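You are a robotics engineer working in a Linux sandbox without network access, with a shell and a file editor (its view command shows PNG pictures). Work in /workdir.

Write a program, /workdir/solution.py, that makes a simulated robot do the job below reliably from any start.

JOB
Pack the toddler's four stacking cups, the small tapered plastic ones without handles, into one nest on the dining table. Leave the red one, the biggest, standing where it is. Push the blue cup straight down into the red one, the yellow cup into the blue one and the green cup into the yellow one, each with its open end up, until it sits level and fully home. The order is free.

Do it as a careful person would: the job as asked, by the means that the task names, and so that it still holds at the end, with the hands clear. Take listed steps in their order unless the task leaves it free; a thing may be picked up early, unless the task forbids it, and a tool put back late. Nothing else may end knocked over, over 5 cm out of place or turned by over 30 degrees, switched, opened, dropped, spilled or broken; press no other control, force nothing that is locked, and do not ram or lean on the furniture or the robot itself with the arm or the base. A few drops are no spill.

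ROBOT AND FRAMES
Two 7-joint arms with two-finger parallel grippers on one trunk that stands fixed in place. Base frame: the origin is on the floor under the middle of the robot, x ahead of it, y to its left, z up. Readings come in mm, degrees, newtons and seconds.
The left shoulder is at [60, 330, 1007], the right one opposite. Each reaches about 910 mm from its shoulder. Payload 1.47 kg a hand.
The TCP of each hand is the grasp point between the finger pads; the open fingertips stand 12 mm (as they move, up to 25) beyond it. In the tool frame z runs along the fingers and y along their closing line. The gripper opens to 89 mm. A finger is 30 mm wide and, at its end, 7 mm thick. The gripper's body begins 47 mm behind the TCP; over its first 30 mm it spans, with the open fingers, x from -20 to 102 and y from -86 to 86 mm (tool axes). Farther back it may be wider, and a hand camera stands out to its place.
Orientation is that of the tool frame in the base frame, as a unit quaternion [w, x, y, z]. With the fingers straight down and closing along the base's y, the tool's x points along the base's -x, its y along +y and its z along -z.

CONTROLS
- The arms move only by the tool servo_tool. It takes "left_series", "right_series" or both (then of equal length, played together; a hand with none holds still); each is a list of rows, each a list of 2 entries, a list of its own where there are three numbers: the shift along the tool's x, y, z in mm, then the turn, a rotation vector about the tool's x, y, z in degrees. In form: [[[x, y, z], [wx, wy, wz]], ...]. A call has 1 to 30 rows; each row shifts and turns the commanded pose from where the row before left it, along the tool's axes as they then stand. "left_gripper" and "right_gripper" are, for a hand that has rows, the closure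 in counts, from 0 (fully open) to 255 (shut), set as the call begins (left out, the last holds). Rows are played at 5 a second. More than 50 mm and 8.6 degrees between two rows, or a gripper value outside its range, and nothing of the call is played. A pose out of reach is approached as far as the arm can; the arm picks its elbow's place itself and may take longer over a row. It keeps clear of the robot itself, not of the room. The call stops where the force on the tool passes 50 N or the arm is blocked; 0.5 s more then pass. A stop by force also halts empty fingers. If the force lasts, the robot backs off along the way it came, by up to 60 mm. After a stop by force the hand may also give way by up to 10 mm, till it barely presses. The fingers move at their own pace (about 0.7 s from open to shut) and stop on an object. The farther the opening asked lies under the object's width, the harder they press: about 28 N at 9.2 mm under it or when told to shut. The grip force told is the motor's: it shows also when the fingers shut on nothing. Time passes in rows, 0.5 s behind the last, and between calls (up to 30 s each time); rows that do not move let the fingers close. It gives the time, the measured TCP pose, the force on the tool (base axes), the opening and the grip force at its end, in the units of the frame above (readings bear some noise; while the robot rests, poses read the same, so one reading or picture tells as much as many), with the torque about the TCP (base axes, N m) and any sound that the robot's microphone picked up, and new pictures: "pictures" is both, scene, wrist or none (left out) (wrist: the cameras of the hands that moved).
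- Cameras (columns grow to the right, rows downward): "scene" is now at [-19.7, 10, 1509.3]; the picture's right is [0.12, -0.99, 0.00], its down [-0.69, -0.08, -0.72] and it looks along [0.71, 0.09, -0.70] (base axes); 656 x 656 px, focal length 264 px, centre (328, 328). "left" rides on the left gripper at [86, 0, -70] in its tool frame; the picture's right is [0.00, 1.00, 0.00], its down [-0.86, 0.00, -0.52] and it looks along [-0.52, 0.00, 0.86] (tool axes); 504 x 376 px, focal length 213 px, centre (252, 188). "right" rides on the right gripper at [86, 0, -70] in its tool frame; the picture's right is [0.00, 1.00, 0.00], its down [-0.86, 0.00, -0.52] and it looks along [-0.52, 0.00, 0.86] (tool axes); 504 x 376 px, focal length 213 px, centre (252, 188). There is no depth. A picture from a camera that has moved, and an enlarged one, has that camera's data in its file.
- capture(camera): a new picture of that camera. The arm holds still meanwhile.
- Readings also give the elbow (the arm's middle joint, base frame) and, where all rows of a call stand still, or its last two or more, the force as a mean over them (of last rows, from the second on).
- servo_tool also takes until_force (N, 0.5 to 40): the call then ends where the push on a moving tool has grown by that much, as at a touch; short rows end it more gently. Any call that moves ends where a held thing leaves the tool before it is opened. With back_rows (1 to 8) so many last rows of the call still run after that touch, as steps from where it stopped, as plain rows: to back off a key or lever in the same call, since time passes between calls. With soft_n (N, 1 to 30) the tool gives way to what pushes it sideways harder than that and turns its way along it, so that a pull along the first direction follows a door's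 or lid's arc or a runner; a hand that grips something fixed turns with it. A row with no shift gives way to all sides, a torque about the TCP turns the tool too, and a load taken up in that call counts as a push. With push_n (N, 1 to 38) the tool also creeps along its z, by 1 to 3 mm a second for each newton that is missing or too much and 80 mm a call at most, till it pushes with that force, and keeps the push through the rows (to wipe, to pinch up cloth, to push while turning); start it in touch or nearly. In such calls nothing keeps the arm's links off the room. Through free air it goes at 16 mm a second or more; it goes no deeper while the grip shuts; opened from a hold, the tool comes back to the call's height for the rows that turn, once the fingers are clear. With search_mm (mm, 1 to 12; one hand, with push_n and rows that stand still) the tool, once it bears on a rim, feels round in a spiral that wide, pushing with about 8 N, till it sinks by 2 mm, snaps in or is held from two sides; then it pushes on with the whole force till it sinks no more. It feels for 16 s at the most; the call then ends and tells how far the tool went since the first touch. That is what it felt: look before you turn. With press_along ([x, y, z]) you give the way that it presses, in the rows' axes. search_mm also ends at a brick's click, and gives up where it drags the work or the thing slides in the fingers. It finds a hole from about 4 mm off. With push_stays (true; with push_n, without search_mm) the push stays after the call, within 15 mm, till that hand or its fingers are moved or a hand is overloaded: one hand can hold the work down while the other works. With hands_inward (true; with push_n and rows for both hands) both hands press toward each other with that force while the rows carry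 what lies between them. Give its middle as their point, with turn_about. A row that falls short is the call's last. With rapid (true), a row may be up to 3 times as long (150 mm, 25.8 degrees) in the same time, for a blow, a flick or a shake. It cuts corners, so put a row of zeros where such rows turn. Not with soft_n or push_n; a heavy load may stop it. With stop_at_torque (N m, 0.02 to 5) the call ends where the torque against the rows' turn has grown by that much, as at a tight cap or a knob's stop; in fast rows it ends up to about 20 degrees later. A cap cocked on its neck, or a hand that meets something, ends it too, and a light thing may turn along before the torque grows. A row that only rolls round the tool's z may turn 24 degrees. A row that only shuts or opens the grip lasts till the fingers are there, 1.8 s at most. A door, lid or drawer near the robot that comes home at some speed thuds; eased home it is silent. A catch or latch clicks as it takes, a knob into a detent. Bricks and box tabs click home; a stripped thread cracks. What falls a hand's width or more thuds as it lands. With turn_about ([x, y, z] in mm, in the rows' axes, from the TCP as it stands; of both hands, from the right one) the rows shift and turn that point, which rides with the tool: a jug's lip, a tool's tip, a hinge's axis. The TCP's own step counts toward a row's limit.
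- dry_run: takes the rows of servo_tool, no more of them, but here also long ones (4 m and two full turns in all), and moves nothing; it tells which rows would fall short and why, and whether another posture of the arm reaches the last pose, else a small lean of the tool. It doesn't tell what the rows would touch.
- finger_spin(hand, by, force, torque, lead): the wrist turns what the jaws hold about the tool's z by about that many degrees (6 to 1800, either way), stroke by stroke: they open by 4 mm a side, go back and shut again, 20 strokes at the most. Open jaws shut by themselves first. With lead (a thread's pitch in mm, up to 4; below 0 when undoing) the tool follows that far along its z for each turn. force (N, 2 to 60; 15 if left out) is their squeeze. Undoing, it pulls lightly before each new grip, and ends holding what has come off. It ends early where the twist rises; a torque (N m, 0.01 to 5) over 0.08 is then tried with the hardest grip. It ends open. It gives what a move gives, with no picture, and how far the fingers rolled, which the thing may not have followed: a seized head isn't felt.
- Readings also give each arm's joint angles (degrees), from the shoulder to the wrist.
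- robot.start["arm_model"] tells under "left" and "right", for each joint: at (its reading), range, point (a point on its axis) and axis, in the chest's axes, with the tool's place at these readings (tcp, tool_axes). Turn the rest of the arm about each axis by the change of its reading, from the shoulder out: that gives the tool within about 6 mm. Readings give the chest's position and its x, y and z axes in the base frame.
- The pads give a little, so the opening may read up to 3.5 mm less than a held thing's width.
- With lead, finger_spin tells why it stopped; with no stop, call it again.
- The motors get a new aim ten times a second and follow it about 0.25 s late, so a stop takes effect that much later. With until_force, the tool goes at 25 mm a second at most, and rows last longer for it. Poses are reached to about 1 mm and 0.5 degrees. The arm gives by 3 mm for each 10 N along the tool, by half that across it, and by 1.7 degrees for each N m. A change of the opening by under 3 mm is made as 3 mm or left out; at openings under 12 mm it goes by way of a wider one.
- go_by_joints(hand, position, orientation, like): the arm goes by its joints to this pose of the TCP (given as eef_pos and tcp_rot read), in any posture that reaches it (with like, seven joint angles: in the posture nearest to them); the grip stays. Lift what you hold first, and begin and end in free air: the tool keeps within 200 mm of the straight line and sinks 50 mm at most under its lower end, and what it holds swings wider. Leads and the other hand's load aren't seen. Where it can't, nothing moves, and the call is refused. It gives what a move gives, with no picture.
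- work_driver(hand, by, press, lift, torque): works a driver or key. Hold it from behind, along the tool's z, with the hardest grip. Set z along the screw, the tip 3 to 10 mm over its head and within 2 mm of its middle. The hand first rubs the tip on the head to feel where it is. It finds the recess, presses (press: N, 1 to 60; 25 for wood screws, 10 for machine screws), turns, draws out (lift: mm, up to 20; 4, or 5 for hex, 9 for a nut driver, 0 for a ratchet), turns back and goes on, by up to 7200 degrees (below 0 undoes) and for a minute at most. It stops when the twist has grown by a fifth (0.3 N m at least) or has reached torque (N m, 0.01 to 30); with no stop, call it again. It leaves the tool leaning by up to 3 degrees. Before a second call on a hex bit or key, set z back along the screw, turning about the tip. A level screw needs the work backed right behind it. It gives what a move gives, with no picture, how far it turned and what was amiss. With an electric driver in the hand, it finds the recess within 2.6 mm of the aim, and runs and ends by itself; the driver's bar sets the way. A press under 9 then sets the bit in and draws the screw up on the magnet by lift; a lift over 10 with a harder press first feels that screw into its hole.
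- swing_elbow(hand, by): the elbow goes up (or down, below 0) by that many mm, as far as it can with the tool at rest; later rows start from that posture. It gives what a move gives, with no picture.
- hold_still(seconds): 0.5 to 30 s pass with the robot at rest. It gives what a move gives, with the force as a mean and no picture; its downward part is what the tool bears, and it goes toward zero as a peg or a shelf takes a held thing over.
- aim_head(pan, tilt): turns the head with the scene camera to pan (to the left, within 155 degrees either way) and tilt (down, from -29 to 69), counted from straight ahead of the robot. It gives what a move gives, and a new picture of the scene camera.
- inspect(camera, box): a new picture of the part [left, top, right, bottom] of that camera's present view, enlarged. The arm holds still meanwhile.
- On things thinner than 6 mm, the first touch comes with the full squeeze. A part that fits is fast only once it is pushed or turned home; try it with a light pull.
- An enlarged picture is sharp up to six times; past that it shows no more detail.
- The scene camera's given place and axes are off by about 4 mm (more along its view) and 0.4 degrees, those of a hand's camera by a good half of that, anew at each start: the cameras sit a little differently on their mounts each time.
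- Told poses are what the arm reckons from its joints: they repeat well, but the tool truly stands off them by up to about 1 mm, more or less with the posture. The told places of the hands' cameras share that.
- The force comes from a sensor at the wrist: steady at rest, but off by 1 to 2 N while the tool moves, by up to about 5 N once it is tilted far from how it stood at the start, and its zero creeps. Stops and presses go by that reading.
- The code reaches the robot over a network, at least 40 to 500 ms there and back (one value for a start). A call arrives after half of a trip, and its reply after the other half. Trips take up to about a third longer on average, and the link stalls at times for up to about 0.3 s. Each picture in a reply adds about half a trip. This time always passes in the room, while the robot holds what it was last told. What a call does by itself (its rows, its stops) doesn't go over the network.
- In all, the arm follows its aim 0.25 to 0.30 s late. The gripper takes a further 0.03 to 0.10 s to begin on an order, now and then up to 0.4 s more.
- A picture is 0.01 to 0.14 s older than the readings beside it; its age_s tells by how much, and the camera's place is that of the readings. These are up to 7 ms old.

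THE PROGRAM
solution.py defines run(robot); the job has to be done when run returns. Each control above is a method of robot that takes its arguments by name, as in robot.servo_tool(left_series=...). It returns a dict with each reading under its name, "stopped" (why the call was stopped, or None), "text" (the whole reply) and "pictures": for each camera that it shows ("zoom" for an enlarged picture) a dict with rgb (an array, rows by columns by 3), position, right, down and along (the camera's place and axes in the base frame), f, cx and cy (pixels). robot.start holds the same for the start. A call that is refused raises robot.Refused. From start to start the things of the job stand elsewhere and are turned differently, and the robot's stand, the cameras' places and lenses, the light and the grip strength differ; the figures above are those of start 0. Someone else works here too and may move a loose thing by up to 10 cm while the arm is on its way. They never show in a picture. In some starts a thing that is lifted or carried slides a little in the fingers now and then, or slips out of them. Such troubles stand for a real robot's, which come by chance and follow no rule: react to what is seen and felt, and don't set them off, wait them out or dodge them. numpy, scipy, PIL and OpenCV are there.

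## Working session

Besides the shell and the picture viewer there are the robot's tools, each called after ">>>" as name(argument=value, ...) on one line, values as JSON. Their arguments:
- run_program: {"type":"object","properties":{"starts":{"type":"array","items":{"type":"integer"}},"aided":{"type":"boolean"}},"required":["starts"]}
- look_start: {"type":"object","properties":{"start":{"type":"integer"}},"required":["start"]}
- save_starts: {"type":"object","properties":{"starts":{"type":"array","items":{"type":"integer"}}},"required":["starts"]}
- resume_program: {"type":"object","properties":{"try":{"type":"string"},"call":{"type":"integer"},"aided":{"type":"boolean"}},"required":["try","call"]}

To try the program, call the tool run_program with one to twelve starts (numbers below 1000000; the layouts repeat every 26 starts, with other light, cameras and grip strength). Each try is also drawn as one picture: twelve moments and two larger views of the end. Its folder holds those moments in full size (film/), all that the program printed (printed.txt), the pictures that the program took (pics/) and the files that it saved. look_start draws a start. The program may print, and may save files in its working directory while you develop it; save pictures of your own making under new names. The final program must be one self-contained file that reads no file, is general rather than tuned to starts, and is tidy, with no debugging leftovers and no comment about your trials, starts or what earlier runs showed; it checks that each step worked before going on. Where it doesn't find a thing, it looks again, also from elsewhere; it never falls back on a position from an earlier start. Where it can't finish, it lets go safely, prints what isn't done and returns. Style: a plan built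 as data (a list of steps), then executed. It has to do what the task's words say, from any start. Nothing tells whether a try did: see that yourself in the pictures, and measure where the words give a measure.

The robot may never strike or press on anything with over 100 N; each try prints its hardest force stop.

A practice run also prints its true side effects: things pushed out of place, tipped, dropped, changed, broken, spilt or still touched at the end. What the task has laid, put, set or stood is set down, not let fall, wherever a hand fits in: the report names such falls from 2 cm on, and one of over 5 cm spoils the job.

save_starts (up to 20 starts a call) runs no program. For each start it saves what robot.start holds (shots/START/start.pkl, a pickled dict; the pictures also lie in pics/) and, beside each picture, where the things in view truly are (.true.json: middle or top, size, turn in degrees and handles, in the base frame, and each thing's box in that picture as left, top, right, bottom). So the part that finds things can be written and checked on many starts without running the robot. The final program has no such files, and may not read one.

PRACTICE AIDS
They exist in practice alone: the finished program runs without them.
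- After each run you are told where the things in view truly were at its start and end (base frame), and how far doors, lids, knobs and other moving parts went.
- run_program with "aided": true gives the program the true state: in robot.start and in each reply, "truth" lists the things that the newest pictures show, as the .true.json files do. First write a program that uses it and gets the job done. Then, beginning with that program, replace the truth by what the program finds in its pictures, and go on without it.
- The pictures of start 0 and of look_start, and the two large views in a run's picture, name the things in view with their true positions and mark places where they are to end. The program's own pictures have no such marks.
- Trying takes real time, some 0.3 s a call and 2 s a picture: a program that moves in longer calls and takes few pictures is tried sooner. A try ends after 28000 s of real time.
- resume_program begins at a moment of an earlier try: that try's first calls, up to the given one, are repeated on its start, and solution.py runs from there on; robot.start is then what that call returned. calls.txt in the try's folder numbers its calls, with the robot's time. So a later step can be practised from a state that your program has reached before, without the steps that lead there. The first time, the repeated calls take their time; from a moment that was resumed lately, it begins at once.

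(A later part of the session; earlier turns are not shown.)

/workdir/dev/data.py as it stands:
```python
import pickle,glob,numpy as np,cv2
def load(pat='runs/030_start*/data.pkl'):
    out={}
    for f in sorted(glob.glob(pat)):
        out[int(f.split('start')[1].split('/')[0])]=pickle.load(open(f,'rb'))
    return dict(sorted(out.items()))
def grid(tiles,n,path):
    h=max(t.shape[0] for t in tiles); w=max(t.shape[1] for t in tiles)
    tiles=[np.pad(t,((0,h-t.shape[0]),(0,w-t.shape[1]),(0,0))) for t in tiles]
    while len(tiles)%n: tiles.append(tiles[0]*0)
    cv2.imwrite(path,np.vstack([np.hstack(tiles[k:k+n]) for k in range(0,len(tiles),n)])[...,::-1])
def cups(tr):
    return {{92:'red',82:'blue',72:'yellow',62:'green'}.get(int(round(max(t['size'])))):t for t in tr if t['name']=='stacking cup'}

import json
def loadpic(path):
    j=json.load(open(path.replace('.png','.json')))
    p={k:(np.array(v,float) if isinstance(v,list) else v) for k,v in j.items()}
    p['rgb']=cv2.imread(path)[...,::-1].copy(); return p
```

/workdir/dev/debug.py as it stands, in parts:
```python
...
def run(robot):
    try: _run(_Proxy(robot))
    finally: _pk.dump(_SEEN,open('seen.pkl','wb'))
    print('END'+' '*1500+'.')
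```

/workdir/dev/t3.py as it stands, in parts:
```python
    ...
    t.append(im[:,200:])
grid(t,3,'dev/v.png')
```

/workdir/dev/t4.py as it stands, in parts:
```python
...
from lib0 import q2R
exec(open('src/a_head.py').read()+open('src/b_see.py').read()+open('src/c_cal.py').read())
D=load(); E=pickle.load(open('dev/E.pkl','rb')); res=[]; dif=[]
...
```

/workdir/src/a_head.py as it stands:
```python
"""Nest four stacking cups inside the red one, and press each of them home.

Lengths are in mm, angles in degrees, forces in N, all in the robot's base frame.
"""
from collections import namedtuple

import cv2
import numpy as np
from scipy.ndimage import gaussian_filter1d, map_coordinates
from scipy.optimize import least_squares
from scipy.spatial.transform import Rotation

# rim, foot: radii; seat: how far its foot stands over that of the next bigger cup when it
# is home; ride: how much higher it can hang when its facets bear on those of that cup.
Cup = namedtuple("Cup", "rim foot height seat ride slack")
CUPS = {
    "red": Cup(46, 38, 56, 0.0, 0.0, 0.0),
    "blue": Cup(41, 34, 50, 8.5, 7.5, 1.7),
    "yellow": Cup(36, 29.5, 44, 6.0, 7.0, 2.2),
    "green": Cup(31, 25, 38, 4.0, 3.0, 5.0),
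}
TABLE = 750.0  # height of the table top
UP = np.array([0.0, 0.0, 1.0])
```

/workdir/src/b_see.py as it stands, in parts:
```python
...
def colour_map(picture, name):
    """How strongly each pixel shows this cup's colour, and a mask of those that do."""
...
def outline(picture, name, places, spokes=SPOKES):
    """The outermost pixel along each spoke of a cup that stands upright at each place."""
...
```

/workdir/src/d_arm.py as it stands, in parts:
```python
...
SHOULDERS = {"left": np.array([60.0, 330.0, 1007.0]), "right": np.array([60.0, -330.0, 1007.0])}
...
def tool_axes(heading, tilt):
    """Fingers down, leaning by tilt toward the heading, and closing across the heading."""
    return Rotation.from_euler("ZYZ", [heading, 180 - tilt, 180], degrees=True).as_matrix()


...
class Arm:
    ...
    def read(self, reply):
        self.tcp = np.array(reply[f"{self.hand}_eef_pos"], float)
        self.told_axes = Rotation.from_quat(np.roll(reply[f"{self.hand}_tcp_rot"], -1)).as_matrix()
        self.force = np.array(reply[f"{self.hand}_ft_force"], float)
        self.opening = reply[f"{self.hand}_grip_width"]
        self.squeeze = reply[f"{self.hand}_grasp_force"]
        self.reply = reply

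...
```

View /workdir/runs/032_start2/film.png

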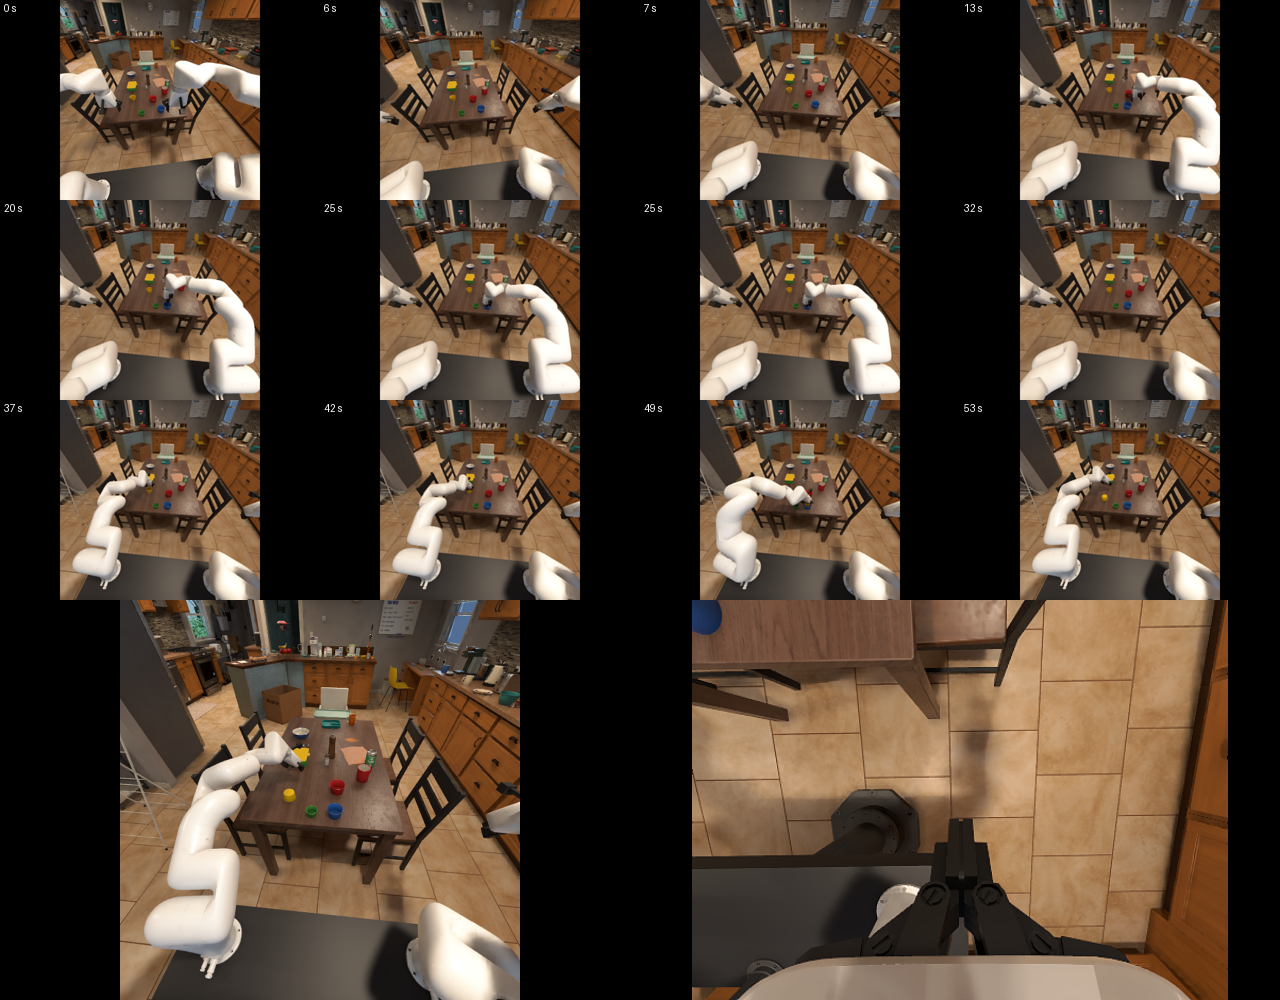

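```bash
cd /workdir && sed -i "s/' '\*1500+'.'/''/" dev/debug.py; for s in 0 1; do echo == $s; grep -v "^     see" runs/032_start$s/printed.txt | awk '/TRUE/{t=$0; next} /^seat|^pressed|^turn|^Trouble/{print $0 "   " t; next} /press|STOP|pick.rise|set_fingers|put_into.lower|put_into.carry/{p=$0; getline; t=$0; print p "  " $0}' | sed 's/servo //; s/  *TRUE//' | cut -c1-210; done
```

```text
== 0
24 put_into.pick.set_fingers l t59.4 [881.1, 173.2, 802.5] F[0.3, 0.0, -0.4] w67.2 g18.3 b[622, -89, 775]y-25 r[784, -85, 778]y-2 y[886, 172, 772]y149 g[734, 30, 769]y-2
25 put_into.pick.rise l t60.9 [881.9, 172.7, 878.4] F[0.4, 0.2, -1.1] w67.2 g18.8 b[622, -89, 775]y-25 r[784, -85, 778]y-2 y[886, 172, 848]y149 g[734, 30, 769]y-2
26 put_into.carry l t64.2 [584.6, -63.4, 880.4] F[-0.4, -0.1, -0.4] w67.2 g18.4 b[622, -89, 775]y-25 r[784, -85, 778]y-2 y[589, -67, 850]y123 g[734, 30, 769]y-2
27 put_into.carry l t65.6 [617.8, -87.4, 880.0] F[-0.2, -0.5, -0.5] w67.2 g18.6 b[622, -89, 775]y-25 r[784, -85, 778]y-2 y[622, -91, 849]y123 g[734, 30, 769]y-2
28 put_into.lower l t68.7 [617.3, -87.7, 829.3] F[-0.3, -0.5, -0.6] w67.2 g18.5 b[622, -89, 775]y-25 r[784, -85, 778]y-2 y[621, -91, 798]y123 g[734, 30, 769]y-2
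29 put_into.lower l t70.7 [617.9, -87.4, 823.6] F[-0.3, -0.4, -0.5] w67.2 g18.0 TOUCH b[622, -89, 775]y-25 r[784, -85, 778]y-2 y[622, -90, 793]y123 g[734, 30, 769]y-2
seat yellow 6.6 b[622, -87, 775]y-27 r[784, -85, 778]y-2 y[622, -87, 778]y118 g[734, 30, 769]y-2
40 push_home.press r t98.0 [622.3, -88.7, 786.4] F[0.1, -0.2, -0.5] w0.0 g22.8 b[622, -87, 775]y-27 r[784, -85, 778]y-2 y[622, -87, 778]y118 g[734, 30, 769]y-2
41 push_home.press r t99.3 [623.0, -88.1, 784.6] F[-0.7, -0.4, 3.4] w0.0 g22.6 b[623, -87, 775]y-27 r[784, -85, 778]y-2 y[623, -87, 778]y118 g[734, 30, 769]y-2
42 push_home.press r t100.7 [623.4, -87.8, 784.5] F[-1.8, -1.5, 8.8] w0.0 g21.8 b[623, -87, 775]y-27 r[784, -85, 778]y-2 y[623, -87, 778]y118 g[734, 30, 769]y-2
43 push_home.press r t102.1 [623.7, -87.9, 784.4] F[-3.5, -2.0, 14.4] w0.0 g21.9 b[623, -87, 775]y-27 r[784, -85, 778]y-2 y[623, -87, 778]y118 g[734, 30, 769]y-2
44 push_home.press r t103.5 [623.9, -87.7, 784.4] F[-4.5, -3.1, 20.2] w0.0 g22.5 b[624, -86, 775]y-27 r[784, -85, 778]y-2 y[624, -86, 778]y118 g[734, 30, 769]y-2
45 push_home.press r t104.8 [624.0, -87.6, 784.3] F[-3.2, -2.4, 24.7] w0.0 g22.5 b[624, -86, 775]y-27 r[784, -85, 778]y-2 y[624, -86, 778]y118 g[734, 30, 769]y-2
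46 push_home.press r t106.2 [624.1, -87.6, 784.3] F[-3.2, -2.0, 28.5] w0.0 g21.6 b[624, -86, 775]y-27 r[784, -85, 778]y-2 y[624, -86, 778]y118 g[734, 30, 769]y-2
47 push_home.press r t107.6 [624.2, -87.5, 784.3] F[-3.0, -1.4, 32.2] w0.0 g21.9 b[624, -86, 775]y-27 r[784, -85, 778]y-2 y[624, -86, 778]y118 g[734, 30, 769]y-2
48 push_home.press r t109.0 [624.3, -87.4, 784.3] F[-1.6, -1.2, 33.0] w0.0 g21.9 b[624, -86, 775]y-27 r[784, -85, 778]y-2 y[624, -86, 778]y118 g[734, 30, 769]y-2
49 push_home.press r t110.3 [624.2, -87.4, 784.3] F[-0.4, -1.1, 33.8] w0.0 g22.4 b[624, -86, 775]y-27 r[784, -85, 778]y-2 y[624, -86, 778]y118 g[734, 30, 769]y-2
50 push_home.press r t111.7 [624.3, -87.3, 784.3] F[-1.0, -1.4, 35.3] w0.0 g22.1 b[624, -86, 775]y-27 r[784, -85, 778]y-2 y[624, -86, 778]y118 g[734, 30, 769]y-2
51 push_home.press r t114.2 [622.6, -88.8, 788.5] F[0.5, 0.3, -0.6] w0.0 g22.4 b[621, -88, 775]y-27 r[784, -85, 778]y-2 y[621, -88, 778]y118 g[734, 30, 769]y-2
pressed yellow 6.7 b[621, -88, 775]y-27 r[784, -85, 778]y-2 y[621, -88, 778]y118 g[734, 30, 769]y-2
65 put_into.pick.set_fingers l t144.3 [735.9, 29.7, 801.2] F[-0.4, -0.2, -0.1] w57.1 g18.9 b[621, -88, 775]y-27 r[784, -85, 778]y-2 y[621, -88, 778]y118 g[734, 31, 769]y-1
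66 put_into.pick.rise l t145.7 [735.4, 29.7, 879.2] F[0.0, -0.1, -0.9] w57.1 g19.1 b[621, -88, 775]y-27 r[784, -85, 778]y-2 y[621, -88, 778]y118 g[734, 31, 847]y-1
67 put_into.carry l t147.8 [585.1, -61.3, 880.5] F[0.3, -0.2, -0.3] w57.1 g18.8 b[621, -88, 775]y-27 r[784, -85, 778]y-2 y[621, -88, 778]y118 g[584, -60, 848]y-14
68 put_into.carry l t149.7 [623.2, -88.1, 879.7] F[0.2, 0.0, -0.7] w57.1 g18.5 b[621, -88, 775]y-27 r[784, -85, 778]y-2 y[621, -88, 778]y118 g[622, -87, 848]y-14
69 put_into.lower l t152.7 [623.2, -87.8, 829.2] F[0.0, -0.3, -0.5] w57.1 g19.4 b[621, -88, 775]y-27 r[784, -85, 778]y-2 y[621, -88, 778]y118 g[622, -87, 797]y-14
70 put_into.lower l t154.6 [623.6, -87.9, 823.6] F[0.1, -0.2, -0.1] w57.1 g18.7 TOUCH b[622, -87, 775]y-27 r[784, -85, 778]y-2 y[622, -87, 778]y118 g[622, -87, 791]y-14
seat green 4.3 b[622, -87, 775]y-27 r[784, -85, 778]y-2 y[622, -87, 778]y118 g[622, -87, 780]y-7
81 push_home.press r t179.2 [621.4, -87.6, 791.1] F[0.2, 0.1, -0.6] w0.0 g23.0 b[622, -87, 775]y-27 r[784, -85, 778]y-2 y[622, -87, 778]y118 g[622, -87, 780]y-7
82 push_home.press r t180.6 [622.1, -87.1, 788.9] F[-0.9, -0.3, 2.6] w0.0 g22.4 b[622, -87, 775]y-27 r[784, -85, 778]y-2 y[622, -87, 778]y118 g[622, -87, 780]y-7
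83 push_home.press r t182.1 [622.5, -86.8, 788.8] F[-2.0, -1.4, 8.2] w0.0 g21.8 b[623, -87, 775]y-27 r[784, -85, 778]y-2 y[623, -87, 778]y118 g[623, -87, 780]y-7
84 push_home.press r t183.4 [622.6, -86.8, 788.7] F[-3.6, -1.9, 13.9] w0.0 g21.7 b[623, -87, 775]y-27 r[784, -85, 778]y-2 y[623, -87, 778]y118 g[623, -87, 779]y-7
85 push_home.press r t184.8 [622.6, -86.7, 788.6] F[-2.6, -2.3, 18.9] w0.0 g22.0 b[623, -87, 775]y-27 r[784, -85, 778]y-2 y[623, -87, 778]y118 g[623, -87, 779]y-7
86 push_home.press r t186.2 [622.7, -86.7, 788.5] F[-3.4, -2.3, 24.4] w0.0 g21.7 b[623, -87, 775]y-27 r[784, -85, 778]y-2 y[623, -87, 778]y118 g[623, -87, 779]y-7
87 push_home.press r t187.6 [622.8, -86.6, 788.4] F[-3.4, -1.9, 28.2] w0.0 g22.2 b[623, -86, 775]y-27 r[784, -85, 778]y-2 y[623, -86, 778]y118 g[623, -86, 779]y-7
88 push_home.press r t188.9 [622.9, -86.5, 788.4] F[-3.5, -2.6, 32.3] w0.0 g21.8 b[623, -86, 775]y-27 r[784, -85, 778]y-2 y[623, -86, 778]y118 g[623, -86, 779]y-7
89 push_home.press r t190.4 [622.9, -86.5, 788.4] F[-2.1, -1.3, 32.8] w0.0 g21.7 b[623, -86, 775]y-27 r[784, -85, 778]y-2 y[623, -86, 778]y118 g[623, -86, 779]y-7
90 push_home.press r t191.7 [622.9, -86.5, 788.4] F[-0.9, -1.1, 33.5] w0.0 g22.1 b[623, -86, 775]y-27 r[784, -85, 778]y-2 y[623, -86, 778]y118 g[623, -86, 779]y-7
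91 push_home.press r t193.1 [622.9, -86.5, 788.4] F[-1.3, -0.3, 34.8] w0.0 g22.2 b[623, -86, 775]y-27 r[784, -85, 778]y-2 y[623, -86, 778]y118 g[623, -86, 779]y-7
92 push_home.press r t195.5 [621.2, -87.8, 792.8] F[0.3, 0.4, -0.8] w0.0 g22.3 b[621, -88, 775]y-27 r[784, -85, 778]y-2 y[621, -88, 778]y118 g[621, -88, 780]y-7
pressed green 4.3 b[621, -88, 775]y-27 r[784, -85, 778]y-2 y[621, -88, 778]y118 g[621, -88, 780]y-7
111 put_into.pick.set_fingers r t231.6 [621.6, -87.2, 807.8] F[0.1, -0.1, -0.1] w81.6 g20.3 b[621, -87, 775]y-27 r[784, -85, 778]y-2 y[621, -87, 778]y118 g[621, -87, 780]y-7
112 put_into.pick.rise r t233.2 [621.4, -86.9, 880.2] F[-0.2, -0.1, -2.1] w81.6 g20.5 b[620, -87, 847]y-27 r[784, -85, 778]y-2 y[620, -87, 851]y118 g[620, -87, 852]y-7
113 put_into.carry r t235.1 [740.2, -100.8, 879.2] F[-0.2, 0.0, -2.0] w81.6 g20.3 b[739, -101, 846]y-32 r[784, -85, 778]y-2 y[739, -101, 850]y114 g[739, -101, 851]y-11
114 put_into.carry r t236.8 [784.9, -85.4, 880.7] F[-0.3, -0.4, -1.5] w81.6 g20.2 b[784, -86, 848]y-31 r[784, -85, 778]y-2 y[784, -86, 852]y114 g[784, -86, 853]y-11
115 put_into.lower r t239.8 [785.0, -85.6, 829.0] F[0.1, 0.0, -2.1] w81.6 g20.9 b[784, -86, 796]y-32 r[784, -85, 778]y-2 y[784, -86, 800]y114 g[784, -86, 801]y-11
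116 put_into.lower r t241.8 [784.8, -85.0, 824.0] F[-0.5, 0.1, -0.4] w81.6 g20.0 TOUCH b[784, -85, 791]y-32 r[784, -85, 778]y-3 y[784, -85, 795]y113 g[784, -85, 796]y-11
seat blue 12.9 b[784, -85, 788]y-32 r[784, -85, 778]y-2 y[784, -85, 791]y113 g[784, -85, 792]y-12
turn 4.0 b[784, -85, 788]y-33 r[784, -85, 778]y-2 y[784, -85, 791]y112 g[784, -85, 792]y-13
127 push_home.twist.set_fingers r t264.0 [792.0, -83.5, 826.4] F[0.0, 0.1, -0.4] w80.8 g18.6 b[785, -86, 787]y-33 r[785, -86, 778]y-2 y[785, -86, 791]y112 g[785, -86, 792]y-13
131 push_home.twist.set_fingers r t271.7 [792.1, -83.2, 825.5] F[-0.2, -0.1, -1.3] w88.7 g0.2 b[785, -86, 783]y-32 r[785, -86, 778]y4 y[785, -86, 786]y113 g[785, -86, 788]y-12
seat blue 8.6 b[785, -87, 783]y-32 r[785, -87, 778]y3 y[785, -87, 786]y113 g[785, -87, 788]y-12
137 push_home.press r t284.3 [792.9, -84.2, 831.6] F[-0.1, -0.1, -1.3] w70.0 g0.0 b[785, -86, 783]y-32 r[785, -86, 778]y3 y[785, -86, 786]y113 g[785, -86, 788]y-12
138 push_home.press r t285.6 [793.3, -83.9, 829.5] F[-0.7, 0.0, 1.4] w70.0 g0.5 b[785, -86, 783]y-32 r[785, -86, 778]y3 y[785, -86, 786]y113 g[785, -86, 788]y-12
139 push_home.press r t287.0 [793.9, -84.0, 828.6] F[-1.5, -0.4, 5.0] w70.4 g1.2 b[786, -86, 783]y-32 r[786, -86, 778]y3 y[786, -86, 786]y113 g[786, -86, 787]y-12
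140 push_home.press r t289.0 [794.5, -83.0, 828.5] F[1.9, 0.7, 6.7] w71.2 g1.1 b[786, -85, 783]y-32 r[786, -85, 778]y3 y[786, -85, 786]y113 g[786, -85, 787]y-12
141 push_home.press r t290.9 [795.2, -83.7, 829.0] F[-1.3, -0.6, 12.0] w68.3 g4.7 b[787, -85, 783]y-32 r[787, -85, 778]y3 y[787, -85, 786]y113 g[787, -85, 787]y-12
142 push_home.press r t292.3 [795.5, -83.6, 828.7] F[-2.1, -0.4, 15.0] w68.9 g6.6 b[787, -85, 783]y-32 r[787, -85, 778]y3 y[787, -85, 786]y113 g[787, -85, 787]y-12
143 push_home.press r t294.7 [796.9, -83.5, 826.0] F[1.9, 1.4, 16.1] w74.8 g9.2 b[788, -85, 783]y-32 r[788, -85, 778]y3 y[788, -85, 786]y113 g[788, -85, 787]y-12
144 push_home.press r t296.9 [797.6, -83.0, 822.5] F[-0.3, -1.3, 18.5] w81.9 g15.7 b[788, -85, 782]y-31 r[788, -85, 778]y3 y[788, -85, 785]y113 g[788, -85, 787]y-12
145 push_home.press r t299.1 [798.1, -83.2, 826.8] F[-3.9, -1.8, 25.2] w71.2 g13.2 b[788, -85, 782]y-31 r[788, -85, 778]y4 y[788, -85, 785]y113 g[788, -85, 786]y-11
146 push_home.press r t301.1 [798.7, -84.3, 823.7] F[-0.3, -1.5, 24.1] w74.8 g13.0 b[788, -85, 782]y-31 r[788, -85, 778]y4 y[788, -85, 785]y114 g[788, -85, 786]y-11
147 push_home.press r t302.5 [799.0, -84.0, 823.4] F[-1.0, -1.0, 26.7] w75.7 g15.0 b[788, -85, 782]y-31 r[788, -85, 778]y4 y[788, -85, 785]y114 g[788, -85, 786]y-11
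148 push_home.press r t305.5 [797.6, -84.0, 810.5] F[-1.3, -0.4, 1.9] w73.3 g0.1 STOP stopped in row 2 (right hand): the held thing left the tool; the commanded pose is now the measured one ['stopped in row 2 (
149 push_home.press r t306.8 [798.3, -83.6, 814.0] F[-1.3, -0.1, 1.4] w68.3 g0.0 STOP stopped in row 1 (right hand): the held thing left the tool; the commanded pose is now the measured one ['stopped in row 1 (
Trouble: the right arm didn't arrive: stopped in row 1 (right hand): the held thing left the tool; the commanded pose is now the measured one. b[786, -92, 783]y-32 r[786, -92, 778]y3 y[786, -92, 785]y113 g[786,
seat blue 8.0 b[786, -90, 783]y-32 r[786, -90, 778]y3 y[786, -90, 785]y113 g[786, -90, 787]y-12
160 push_home.press r t330.2 [794.9, -88.6, 831.4] F[0.1, -0.1, -1.3] w70.0 g0.0 b[786, -90, 783]y-32 r[786, -90, 778]y3 y[786, -90, 785]y113 g[786, -90, 787]y-12
161 push_home.press r t331.5 [795.1, -88.4, 829.4] F[0.8, 0.2, 1.5] w70.0 g0.2 b[786, -90, 783]y-32 r[786, -90, 778]y3 y[786, -90, 785]y113 g[786, -90, 787]y-12
162 push_home.press r t332.9 [795.6, -88.1, 829.0] F[-1.9, -0.5, 5.4] w70.4 g2.2 b[787, -90, 783]y-32 r[787, -90, 778]y3 y[787, -90, 785]y113 g[787, -90, 787]y-12
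163 push_home.press r t334.9 [795.9, -89.3, 829.8] F[-1.8, -1.7, 9.3] w66.5 g3.2 b[787, -89, 783]y-32 r[787, -89, 778]y3 y[787, -89, 785]y113 g[787, -89, 787]y-12
164 push_home.press r t336.2 [796.0, -88.9, 828.9] F[0.1, -0.6, 12.1] w68.3 g5.0 b[787, -89, 783]y-31 r[787, -89, 778]y4 y[787, -89, 785]y114 g[787, -89, 787]y-11
165 push_home.press r t337.6 [796.3, -88.9, 828.6] F[-1.6, -1.2, 15.4] w69.2 g6.5 b[787, -89, 783]y-31 r[787, -89, 778]y4 y[787, -89, 785]y114 g[787, -89, 787]y-11
166 push_home.press r t340.5 [796.9, -89.7, 829.3] F[0.0, -0.2, -0.7] w69.5 g0.0 STOP stopped in row 2 (right hand): the held thing left the tool; the commanded pose is now the measured one ['stopped in row 2 (
167 push_home.press r t341.8 [795.4, -88.6, 832.8] F[0.2, -0.3, -1.5] w70.4 g0.1 b[787, -88, 783]y-31 r[787, -88, 778]y4 y[787, -88, 786]y114 g[787, -88, 787]y-11
Trouble: the right arm didn't arrive: stopped in row 2 (right hand): the held thing left the tool; the commanded pose is now the measured one. b[787, -88, 783]y-31 r[787, -88, 778]y4 y[787, -88, 786]y114 g[787,
seat blue 8.2 b[787, -88, 783]y-31 r[787, -88, 778]y4 y[787, -88, 786]y114 g[787, -88, 787]y-11
178 push_home.press r t364.8 [795.3, -86.3, 831.6] F[0.2, -0.1, -1.3] w70.0 g0.1 b[787, -88, 783]y-31 r[787, -88, 778]y4 y[787, -88, 786]y114 g[787, -88, 787]y-11
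179 push_home.press r t366.1 [795.5, -86.0, 829.3] F[0.0, -0.2, 1.4] w70.0 g0.2 b[787, -88, 783]y-31 r[787, -88, 778]y4 y[787, -88, 786]y114 g[787, -88, 787]y-11
180 push_home.press r t367.5 [795.4, -86.0, 829.0] F[-0.4, -0.6, 5.0] w70.4 g1.7 b[787, -88, 783]y-31 r[787, -88, 778]y4 y[787, -88, 786]y114 g[787, -88, 787]y-11
181 push_home.press r t369.5 [796.8, -86.6, 829.8] F[-1.9, -1.3, 9.6] w67.2 g4.0 b[788, -87, 783]y-31 r[788, -87, 778]y4 y[788, -87, 786]y114 g[788, -87, 787]y-11
182 push_home.press r t370.9 [796.8, -86.5, 829.6] F[-0.4, -0.6, 12.0] w67.2 g4.6 b[788, -87, 783]y-31 r[788, -87, 778]y4 y[788, -87, 786]y114 g[788, -87, 787]y-11
183 push_home.press r t372.3 [797.1, -86.4, 829.0] F[-2.1, -1.3, 16.0] w68.0 g6.4 b[788, -87, 783]y-31 r[788, -87, 778]y4 y[788, -87, 786]y114 g[788, -87, 787]y-11
184 push_home.press r t373.6 [797.3, -86.3, 828.8] F[-1.9, -1.4, 18.7] w68.3 g7.8 b[789, -86, 782]y-31 r[789, -86, 778]y4 y[789, -86, 785]y114 g[789, -86, 787]y-11
185 push_home.press r t375.6 [797.0, -87.0, 827.8] F[-3.8, -2.3, 22.7] w72.1 g10.9 b[788, -87, 782]y-31 r[788, -87, 778]y4 y[788, -87, 785]y114 g[788, -87, 787]y-11
186 push_home.press r t377.2 [797.5, -86.8, 828.4] F[-1.1, -0.3, 3.1] w70.7 g0.9 STOP stopped in row 2 (right hand): the held thing left the tool; the commanded pose is now the measured one ['stopped in row 2 (
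187 push_home.press r t378.8 [795.0, -86.7, 829.5] F[0.1, 0.1, -1.3] w70.4 g0.2 b[787, -86, 783]y-30 r[787, -86, 778]y5 y[787, -86, 786]y115 g[787, -86, 787]y-10
Trouble: the right arm didn't arrive: stopped in row 2 (right hand): the held thing left the tool; the commanded pose is now the measured one. b[787, -86, 783]y-30 r[787, -86, 778]y5 y[787, -86, 786]y115 g[787,
== 1
18 put_into.pick.set_fingers l t36.0 [634.1, 254.8, 802.4] F[0.1, 0.0, 0.1] w71.5 g27.4 b[703, -46, 775]y7 r[783, 71, 778]y-10 y[635, 255, 772]y-102 g[601, -36, 769]y112
19 put_into.pick.rise l t37.1 [634.9, 253.6, 878.3] F[0.2, -0.1, -0.4] w71.5 g27.0 b[703, -46, 775]y7 r[783, 71, 778]y-10 y[636, 254, 848]y-102 g[601, -36, 769]y112
20 put_into.carry l t39.5 [661.6, -24.3, 876.9] F[0.0, 0.2, -0.2] w71.5 g27.4 b[703, -46, 775]y7 r[783, 71, 778]y-10 y[663, -25, 846]y-125 g[601, -36, 769]y112
21 put_into.carry l t40.6 [701.9, -47.3, 876.5] F[-0.1, -0.2, -0.1] w71.5 g27.4 b[703, -46, 775]y7 r[783, 71, 778]y-10 y[703, -48, 846]y-125 g[601, -36, 769]y112
22 put_into.lower l t43.4 [702.1, -46.8, 822.6] F[0.0, 0.0, -0.3] w71.5 g27.4 b[703, -46, 775]y7 r[783, 71, 778]y-10 y[703, -47, 792]y-125 g[601, -36, 769]y112
23 put_into.lower l t44.6 [702.2, -47.1, 820.5] F[0.0, -0.1, 0.3] w71.5 g27.9 TOUCH b[703, -46, 775]y7 r[783, 71, 778]y-10 y[703, -47, 790]y-125 g[601, -36, 769]y112
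seat yellow 9.8 b[703, -46, 775]y8 r[783, 71, 778]y-10 y[703, -46, 782]y-123T2 g[601, -36, 769]y112
turn 3.75 b[703, -46, 775]y8 r[783, 71, 778]y-10 y[703, -46, 782]y-123T2 g[601, -36, 769]y112
38 push_home.twist.set_fingers r t76.3 [711.1, -45.0, 825.7] F[0.4, 0.1, 2.9] w62.9 g0.9 b[704, -43, 775]y7 r[783, 71, 778]y-10 y[704, -43, 781]y-124T2 g[601, -36, 769]y112
39 push_home.twist.set_fingers r t77.9 [710.2, -45.0, 823.9] F[0.1, 0.2, 0.1] w78.8 g0.1 b[703, -42, 775]y7 r[783, 71, 778]y-10 y[703, -42, 781]y-122T2 g[601, -36, 769]y112
seat yellow 9.5 b[703, -42, 775]y7 r[783, 71, 778]y-10 y[703, -42, 781]y-122 g[601, -36, 769]y112
turn -3.25 b[703, -42, 775]y7 r[783, 71, 778]y-10 y[703, -42, 781]y-121T1 g[601, -36, 769]y112
50 push_home.twist.set_fingers r t98.5 [710.9, -40.8, 823.7] F[0.5, 0.3, 2.9] w62.9 g0.2 b[703, -39, 775]y6 r[783, 71, 778]y-10 y[703, -39, 778]y-119 g[601, -36, 769]y112
51 push_home.twist.set_fingers r t100.2 [711.1, -40.8, 822.7] F[-0.1, -0.2, 0.0] w78.8 g0.1 b[703, -38, 775]y6 r[783, 71, 778]y-10 y[703, -38, 778]y-119 g[601, -36, 769]y112
seat yellow 6.7 b[703, -38, 775]y6 r[783, 71, 778]y-10 y[703, -38, 778]y-119 g[601, -36, 769]y112
58 push_home.press r t112.5 [702.1, -38.2, 787.3] F[0.1, -0.1, 0.5] w0.0 g22.4 b[703, -38, 775]y6 r[783, 71, 778]y-10 y[703, -38, 778]y-119 g[601, -36, 769]y112
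59 push_home.press r t113.5 [702.3, -38.2, 785.3] F[-0.3, 0.0, 3.4] w0.0 g22.1 b[703, -38, 775]y6 r[783, 71, 778]y-10 y[703, -38, 778]y-119 g[601, -36, 769]y112
60 push_home.press r t114.5 [703.2, -37.8, 785.3] F[-1.3, -0.7, 7.8] w0.0 g22.2 b[704, -37, 775]y6 r[783, 71, 778]y-10 y[704, -37, 778]y-119 g[601, -36, 769]y112
61 push_home.press r t115.5 [703.1, -37.8, 785.3] F[-2.0, -0.8, 12.1] w0.0 g22.0 b[704, -37, 775]y6 r[783, 71, 778]y-10 y[704, -37, 778]y-119 g[601, -36, 769]y112
62 push_home.press r t116.5 [703.2, -37.8, 785.3] F[-2.0, -1.2, 16.6] w0.0 g22.0 b[704, -37, 775]y6 r[783, 71, 778]y-10 y[704, -37, 778]y-119 g[601, -36, 769]y112
63 push_home.press r t117.5 [703.3, -37.8, 785.2] F[-4.9, -2.7, 21.8] w0.0 g22.0 b[704, -37, 775]y6 r[783, 71, 778]y-10 y[704, -37, 778]y-119 g[601, -36, 769]y112
64 push_home.press r t118.5 [703.3, -37.8, 785.3] F[-2.7, -1.4, 25.2] w0.0 g21.8 b[704, -37, 775]y6 r[783, 71, 778]y-10 y[704, -37, 778]y-120 g[601, -36, 769]y112
65 push_home.press r t119.5 [703.3, -37.7, 785.3] F[-3.3, -2.1, 29.8] w0.0 g21.6 b[704, -37, 775]y6 r[783, 71, 778]y-10 y[704, -37, 778]y-120 g[601, -36, 769]y112
66 push_home.press r t120.5 [703.3, -37.7, 785.3] F[-2.8, -2.2, 31.7] w0.0 g21.9 b[704, -37, 775]y6 r[783, 71, 778]y-10 y[704, -37, 778]y-120 g[601, -36, 769]y112
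67 push_home.press r t121.5 [703.3, -37.7, 785.3] F[-1.2, -0.6, 31.9] w0.0 g22.3 b[704, -37, 775]y5 r[783, 71, 778]y-10 y[704, -37, 778]y-120 g[601, -36, 769]y112
68 push_home.press r t122.5 [703.3, -37.7, 785.3] F[-2.4, -1.5, 34.6] w0.0 g21.5 b[704, -37, 775]y5 r[783, 71, 778]y-10 y[704, -37, 778]y-120 g[601, -36, 769]y112
69 push_home.press r t123.6 [703.3, -37.7, 785.3] F[-0.2, 0.2, 34.7] w0.0 g22.3 b[704, -37, 775]y5 r[783, 71, 778]y-10 y[704, -37, 778]y-120 g[601, -36, 769]y112
70 push_home.press r t124.6 [703.3, -37.7, 785.3] F[-0.8, -0.2, 36.1] w0.0 g21.9 b[704, -37, 775]y5 r[783, 71, 778]y-10 y[705, -37, 778]y-120 g[601, -36, 769]y112
71 push_home.press r t126.8 [701.6, -38.9, 789.1] F[0.1, -0.1, -0.1] w0.0 g23.3 b[702, -38, 775]y6 r[783, 71, 778]y-10 y[702, -38, 778]y-119 g[601, -36, 769]y112
pressed yellow 6.7 b[702, -38, 775]y6 r[783, 71, 778]y-10 y[702, -38, 778]y-119 g[601, -36, 769]y112
83 put_into.pick.set_fingers r t145.0 [601.4, -35.5, 801.6] F[0.3, -0.1, 0.6] w61.6 g24.4 b[702, -38, 775]y6 r[783, 71, 778]y-10 y[702, -38, 778]y-119 g[601, -36, 769]y112
84 put_into.pick.rise r t146.1 [601.4, -35.6, 880.3] F[0.1, 0.1, 0.4] w61.6 g24.8 b[702, -38, 775]y6 r[783, 71, 778]y-10 y[702, -38, 778]y-119 g[601, -36, 848]y112
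85 put_into.carry r t147.5 [660.3, -57.5, 880.2] F[0.0, 0.0, 0.1] w61.6 g24.5 b[702, -38, 775]y6 r[783, 71, 778]y-10 y[702, -38, 778]y-119 g[660, -57, 848]y108
86 put_into.carry r t148.7 [703.8, -38.4, 879.6] F[0.3, 0.0, 0.4] w61.6 g24.8 b[702, -38, 775]y6 r[783, 71, 778]y-10 y[702, -38, 778]y-119 g[703, -38, 847]y108
87 put_into.lower r t151.4 [703.9, -38.1, 827.4] F[0.4, 0.1, 0.2] w61.6 g24.7 b[702, -38, 775]y6 r[783, 71, 778]y-10 y[702, -38, 778]y-119 g[703, -38, 795]y108
88 put_into.lower r t152.9 [704.2, -37.8, 822.9] F[0.6, 0.3, 0.8] w61.6 g25.3 TOUCH b[703, -38, 775]y5 r[783, 71, 778]y-10 y[703, -38, 778]y-120 g[704, -38, 790]y108
seat green 7.6 b[703, -38, 775]y5 r[783, 71, 778]y-10 y[703, -38, 778]y-120 g[703, -39, 783]y108T3
95 push_home.press r t164.5 [701.8, -39.1, 794.9] F[-0.1, -0.1, 0.1] w0.0 g22.3 b[703, -38, 775]y5 r[783, 71, 778]y-10 y[703, -38, 778]y-120 g[703, -39, 783]y108T3
96 push_home.press r t165.6 [702.1, -38.9, 792.6] F[-0.4, -0.4, 2.8] w0.0 g22.5 b[703, -38, 775]y5 r[783, 71, 778]y-10 y[703, -38, 778]y-120 g[703, -39, 783]y108T3
97 push_home.press r t166.6 [702.3, -38.7, 792.4] F[-1.1, -1.0, 7.4] w0.0 g22.9 b[703, -38, 775]y5 r[783, 71, 778]y-10 y[703, -38, 778]y-120 g[703, -38, 783]y108T3
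98 push_home.press r t167.6 [703.0, -38.5, 792.2] F[-2.3, -0.9, 11.7] w0.0 g22.9 b[704, -38, 775]y5 r[783, 71, 778]y-10 y[704, -38, 778]y-120 g[704, -38, 783]y108T3
99 push_home.press r t168.6 [703.1, -38.5, 792.0] F[-4.0, -1.8, 15.8] w0.0 g21.5 b[704, -38, 775]y5 r[783, 71, 778]y-10 y[704, -38, 778]y-120 g[704, -38, 783]y108T3
100 push_home.press r t169.6 [703.1, -38.4, 791.9] F[-1.5, -1.5, 19.6] w0.0 g21.6 b[704, -37, 775]y5 r[783, 71, 778]y-10 y[704, -37, 778]y-120 g[704, -38, 783]y108T3
101 push_home.press r t170.6 [703.2, -38.4, 791.8] F[-3.8, -1.7, 24.5] w0.0 g21.8 b[704, -37, 775]y5 r[783, 71, 778]y-10 y[704, -37, 778]y-120 g[704, -38, 782]y108T3
102 push_home.press r t171.6 [703.3, -38.4, 791.7] F[-5.2, -2.7, 29.2] w0.0 g22.1 b[704, -37, 775]y5 r[783, 71, 778]y-10 y[704, -37, 778]y-120 g[704, -38, 782]y108T3
103 push_home.press r t172.6 [703.3, -38.4, 791.7] F[-1.8, -0.9, 29.5] w0.0 g21.7 b[705, -37, 775]y5 r[783, 71, 778]y-10 y[705, -37, 778]y-120 g[704, -38, 782]y108T3
104 push_home.press r t173.6 [703.2, -38.4, 791.7] F[-0.7, -0.6, 31.5] w0.0 g22.0 b[705, -37, 775]y5 r[783, 71, 778]y-10 y[705, -37, 778]y-120 g[704, -38, 782]y108T3
105 push_home.press r t174.6 [703.4, -38.3, 791.6] F[-2.0, -1.4, 34.0] w0.0 g22.3 b[705, -37, 775]y5 r[783, 71, 778]y-10 y[705, -37, 778]y-120 g[704, -38, 782]y108T3
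106 push_home.press r t175.7 [703.4, -38.3, 791.6] F[-0.5, -0.9, 34.6] w0.0 g22.1 b[705, -37, 775]y5 r[783, 71, 778]y-10 y[705, -37, 778]y-120 g[704, -38, 782]y108T3
107 push_home.press r t176.7 [703.4, -38.4, 791.6] F[-0.7, -0.3, 35.8] w0.0 g22.7 b[705, -37, 775]y5 r[783, 71, 778]y-10 y[705, -37, 778]y-120 g[704, -38, 782]y108T3
108 push_home.press r t178.9 [701.7, -38.3, 796.4] F[0.0, -0.2, 0.3] w0.0 g22.7 b[702, -39, 775]y4 r[783, 71, 778]y-10 y[702, -39, 778]y-121 g[702, -39, 783]y108T2
pressed green 7.1 b[703, -39, 775]y4 r[783, 71, 778]y-10 y[703, -38, 778]y-121 g[702, -39, 783]y108T2
129 put_into.pick.set_fingers l t218.2 [703.1, -38.7, 808.1] F[0.2, -0.5, 2.0] w80.3 g19.8 b[703, -38, 775]y4 r[783, 71, 778]y-10 y[703, -38, 778]y-121 g[703, -39, 783]y108T2
130 put_into.pick.rise l t219.2 [703.0, -38.0, 878.8] F[-0.2, 0.0, -1.3] w80.3 g19.0 b[703, -38, 846]y4 r[783, 71, 778]y-10 y[703, -38, 849]y-121 g[702, -38, 854]y108T2
131 put_into.carry l t220.8 [739.7, 86.1, 879.8] F[0.0, -0.2, -1.3] w80.3 g19.1 b[739, 86, 847]y15 r[783, 71, 778]y-10 y[739, 86, 850]y-110 g[739, 86, 855]y118T2
132 put_into.carry l t222.0 [784.3, 70.6, 879.6] F[0.3, -0.6, -1.3] w80.3 g19.2 b[784, 71, 847]y14 r[783, 71, 778]y-10 y[784, 71, 850]y-111 g[783, 70, 855]y118T2
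133 put_into.lower l t224.8 [784.4, 71.1, 829.7] F[0.1, 0.1, -0.8] w80.3 g19.3 b[784, 71, 796]y15 r[783, 71, 778]y-10 y[784, 71, 800]y-110 g[784, 71, 804]y118T2
134 put_into.lower l t226.4 [784.3, 70.8, 824.7] F[0.1, 0.0, 0.4] w80.3 g19.4 TOUCH b[784, 71, 792]y14 r[784, 71, 778]y-10 y[784, 71, 795]y-111 g[784, 71, 800]y118T2
Trouble: the red cup isn't where it was. b[784, 71, 791]y14 r[784, 71, 778]y-10 y[784, 71, 794]y-111 g[784, 71, 799]y118T2
Trouble: the red cup isn't where it was. b[784, 71, 791]y14 r[784, 71, 778]y-10 y[784, 71, 794]y-111 g[784, 71, 799]y118T2
Trouble: the red cup isn't where it was. b[784, 71, 791]y14 r[784, 71, 778]y-10 y[784, 71, 794]y-111 g[784, 71, 799]y118T2
```

```bash
cd /workdir && cat > dev/seen.py <<'E'
import pickle,glob,sys,numpy as np,cv2
sys.path.insert(0,'/workdir/dev')
from data import grid,cups
def seen(pat):
    out=[]
    for f in sorted(glob.glob(pat)):
        for e in pickle.load(open(f,'rb')):
            T=cups(e[3] or [])
            if e[1][0] in T: out.append((f.split('/')[-2],e[0],e[1],e[2],T,e[4],e[5]))
    return out
E
python3 - <<'E'
import sys; sys.path.insert(0,'dev')
from seen import *
exec(open('src/a_head.py').read()+open('src/b_see.py').read()+open('src/d_arm.py').read())
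t=[]
for run,pic,names,region,T,p,q in seen('runs/032*/seen.pkl'):
    c=np.array(T[names[0]]['centre'][:2])
    if region[1][0]-region[0][0]<100: continue
    print(run,names[0],len(names),pic['rgb'].shape[0],None if p is None else (p-c).round(1),round(q,2))
    if len(names)==4 and pic['rgb'].shape[0]==376:
        u=outline(pic,'red',c[None])[0].mean(0).astype(int)
        cut=lambda a:cv2.resize(a[max(0,u[1]-85):u[1]+85,u[0]-85:u[0]+85],None,fx=2.2,fy=2.2,interpolation=cv2.INTER_NEAREST)
        s,m=colour_map(pic,'red')
        t+=[cut(pic['rgb']),cut(np.dstack([m*255]*3).astype(np.uint8))]
grid(t[:6]+t[-6:],4,'dev/v.png')
def wd(hand,tcp,axes):
    wrist = tcp - 247 * axes[:, 2] - SHOULDERS[hand]
    along = wrist @ axes[:, 2]
    return np.hypot(along, np.linalg.norm(wrist - along * axes[:, 2]) - 76)
for d in (840,860,875,890,905,920):
    print(d,[ (t,round(wd('left',np.array([60+d,330,795.]),tool_axes(0,t)))) for t in (40,46,52,58,64,70,76)])
E
```

```text
032_start0 red 1 656 [2.9 0.4] 1.0
032_start0 blue 1 656 [2.5 0.6] 1.0
032_start0 yellow 1 656 [4.6 0.8] 1.0
032_start0 green 1 656 [2.8 0.7] 1.0
032_start0 blue 1 376 [ 0.1 -0.4] 1.0
032_start0 blue 1 376 [-3.1 12.6] 1.0
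032_start0 blue 1 376 [-0.3  0.4] 1.0
032_start0 blue 1 376 [-1.1 -1.2] 1.0
032_start0 blue 1 376 [-0.6 -0.7] 1.0
032_start0 yellow 1 376 [-0.5  0.4] 1.0
032_start0 yellow 1 376 [-0.4 -0.1] 1.0
032_start0 blue 1 376 [-1.1  0.4] 0.54
032_start0 blue 2 376 [-0.7 -1.5] 1.0
032_start0 blue 2 376 [-0.3 -1.2] 1.0
032_start0 blue 2 376 [-0.5 -0.6] 1.0
032_start0 green 1 376 [-0.1 -0. ] 0.9
032_start0 green 1 376 [-0.2 -0.1] 0.77
032_start0 blue 2 376 [0.3 1. ] 0.83
032_start0 blue 3 376 [-1.5 -1.5] 1.0
032_start0 blue 3 376 [-0.8 -1.1] 1.0
032_start0 blue 3 376 [-0.9 -0.7] 1.0
032_start0 red 1 376 [-0.5 -0.9] 1.0
032_start0 red 1 376 [-0.5 -1. ] 1.0
032_start0 blue 3 376 [-1.1  0.1] 1.0
032_start0 blue 3 376 [-0.8  0.1] 0.98
032_start0 red 1 376 [-0.9 -1.2] 0.77
032_start0 red 4 376 [-0.5 -0.9] 0.56
032_start0 red 4 376 [-0.2 -1.1] 0.58
032_start0 red 4 376 [-0.9 -0.8] 0.85
032_start0 red 4 656 [4.3 0.2] 0.75
032_start0 red 4 376 [-0.3 -1.4] 0.88
032_start0 red 4 376 [ 0.1 -0.9] 0.85
032_start0 red 4 656 [4.2 0.5] 0.69
032_start0 red 4 376 [-0.6 -0.7] 0.88
032_start0 red 4 376 [-0.3 -0.7] 0.92
032_start1 red 1 656 [ 8.8 -2.2] 0.94
032_start1 blue 1 656 [ 7.8 -2.6] 0.96
032_start1 yellow 1 656 [ 9.4 -0.4] 1.0
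032_start1 green 1 656 [ 6.8 -2. ] 1.0
032_start1 blue 1 376 [-0.5 -1.3] 1.0
032_start1 blue 1 376 [-0.1 -0.7] 1.0
032_start1 yellow 1 376 [-0.4 -0.7] 0.81
032_start1 yellow 1 376 [-1.  -0.5] 0.85
032_start1 blue 1 376 [-0.4  0. ] 0.79
032_start1 blue 2 376 [ 0.  -1.1] 0.88
032_start1 blue 2 376 [-0.  -1.1] 0.83
032_start1 blue 2 376 [-0.1 -1. ] 1.0
032_start1 blue 2 376 [-0.4 -1.1] 0.88
032_start1 blue 2 376 [-0.4 -1. ] 0.85
032_start1 blue 2 376 [ 0.2 -0.8] 1.0
032_start1 blue 2 376 [-0.6 -0.3] 1.0
032_start1 blue 2 376 [-0.6 -0.3] 1.0
032_start1 blue 2 376 [-0.5 -1. ] 1.0
032_start1 green 1 376 [-1.  -1.1] 0.83
032_start1 green 1 376 [-0.9 -1. ] 0.77
032_start1 blue 2 376 [-0.1 -0.9] 0.85
032_start1 blue 3 376 [-0.7 -0.9] 1.0
032_start1 blue 3 376 [-0. -0.] 1.0
032_start1 red 1 376 [-0.9 -0.3] 0.96
032_start1 red 1 376 [-0.7 -0.4] 0.96
032_start1 blue 3 376 [-0.9 -0.5] 1.0
032_start1 blue 3 376 [-0.8 -0.5] 1.0
032_start1 red 1 376 [-0.4 -0. ] 0.65
032_start1 red 4 376 [-0.   0.2] 0.38
032_start1 red 4 656 [ 9.7 -2. ] 0.46
032_start1 red 4 376 [0.2 0.1] 0.35
032_start1 red 4 656 [ 9.9 -1.8] 0.48
032_start1 red 4 376 None 0.0
032_start2 red 1 656 [-2.1  5.6] 1.0
032_start2 blue 1 656 [-4.   5.7] 1.0
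032_start2 yellow 1 656 [1.8 8.1] 1.0
032_start2 green 1 656 [-2.5  7.7] 1.0
032_start2 blue 1 376 [-1.7 -0.9] 1.0
032_start2 blue 1 376 [-2.  -1.6] 0.94
032_start2 blue 1 376 [-1.9 -0.7] 1.0
032_start2 blue 1 376 [-1.4 -0.9] 1.0
032_start2 yellow 1 376 [ 0.1 -0.7] 1.0
032_start2 yellow 1 376 [-0.2 -0.7] 1.0
032_start2 blue 1 376 [-0.4 -0. ] 0.65
032_start3 red 1 656 [5.9 8.4] 1.0
032_start3 blue 1 656 [9.6 8.2] 1.0
032_start3 yellow 1 656 [10.3  9.8] 1.0
032_start3 green 1 656 [7.6 8.6] 1.0
032_start3 red 1 656 [5.9 8.4] 1.0
032_start3 blue 1 656 [9.6 8.3] 1.0
032_start3 yellow 1 656 [10.3  9.8] 1.0
032_start3 green 1 656 [7.5 8.7] 1.0
032_start3 red 1 656 [5.8 8.4] 1.0
032_start3 blue 1 656 [9.6 8.3] 1.0
032_start3 yellow 1 656 [10.3  9.9] 1.0
032_start3 green 1 656 [7.5 8.6] 1.0
840 [(40, 627), (46, 617), (52, 610), (58, 608), (64, 609), (70, 615), (76, 624)]
860 [(40, 647), (46, 637), (52, 630), (58, 627), (64, 629), (70, 634), (76, 643)]
875 [(40, 662), (46, 652), (52, 645), (58, 642), (64, 643), (70, 648), (76, 657)]
890 [(40, 677), (46, 666), (52, 660), (58, 657), (64, 658), (70, 662), (76, 671)]
905 [(40, 692), (46, 681), (52, 674), (58, 671), (64, 672), (70, 677), (76, 685)]
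920 [(40, 707), (46, 696), (52, 689), (58, 686), (64, 687), (70, 691), (76, 699)]
```

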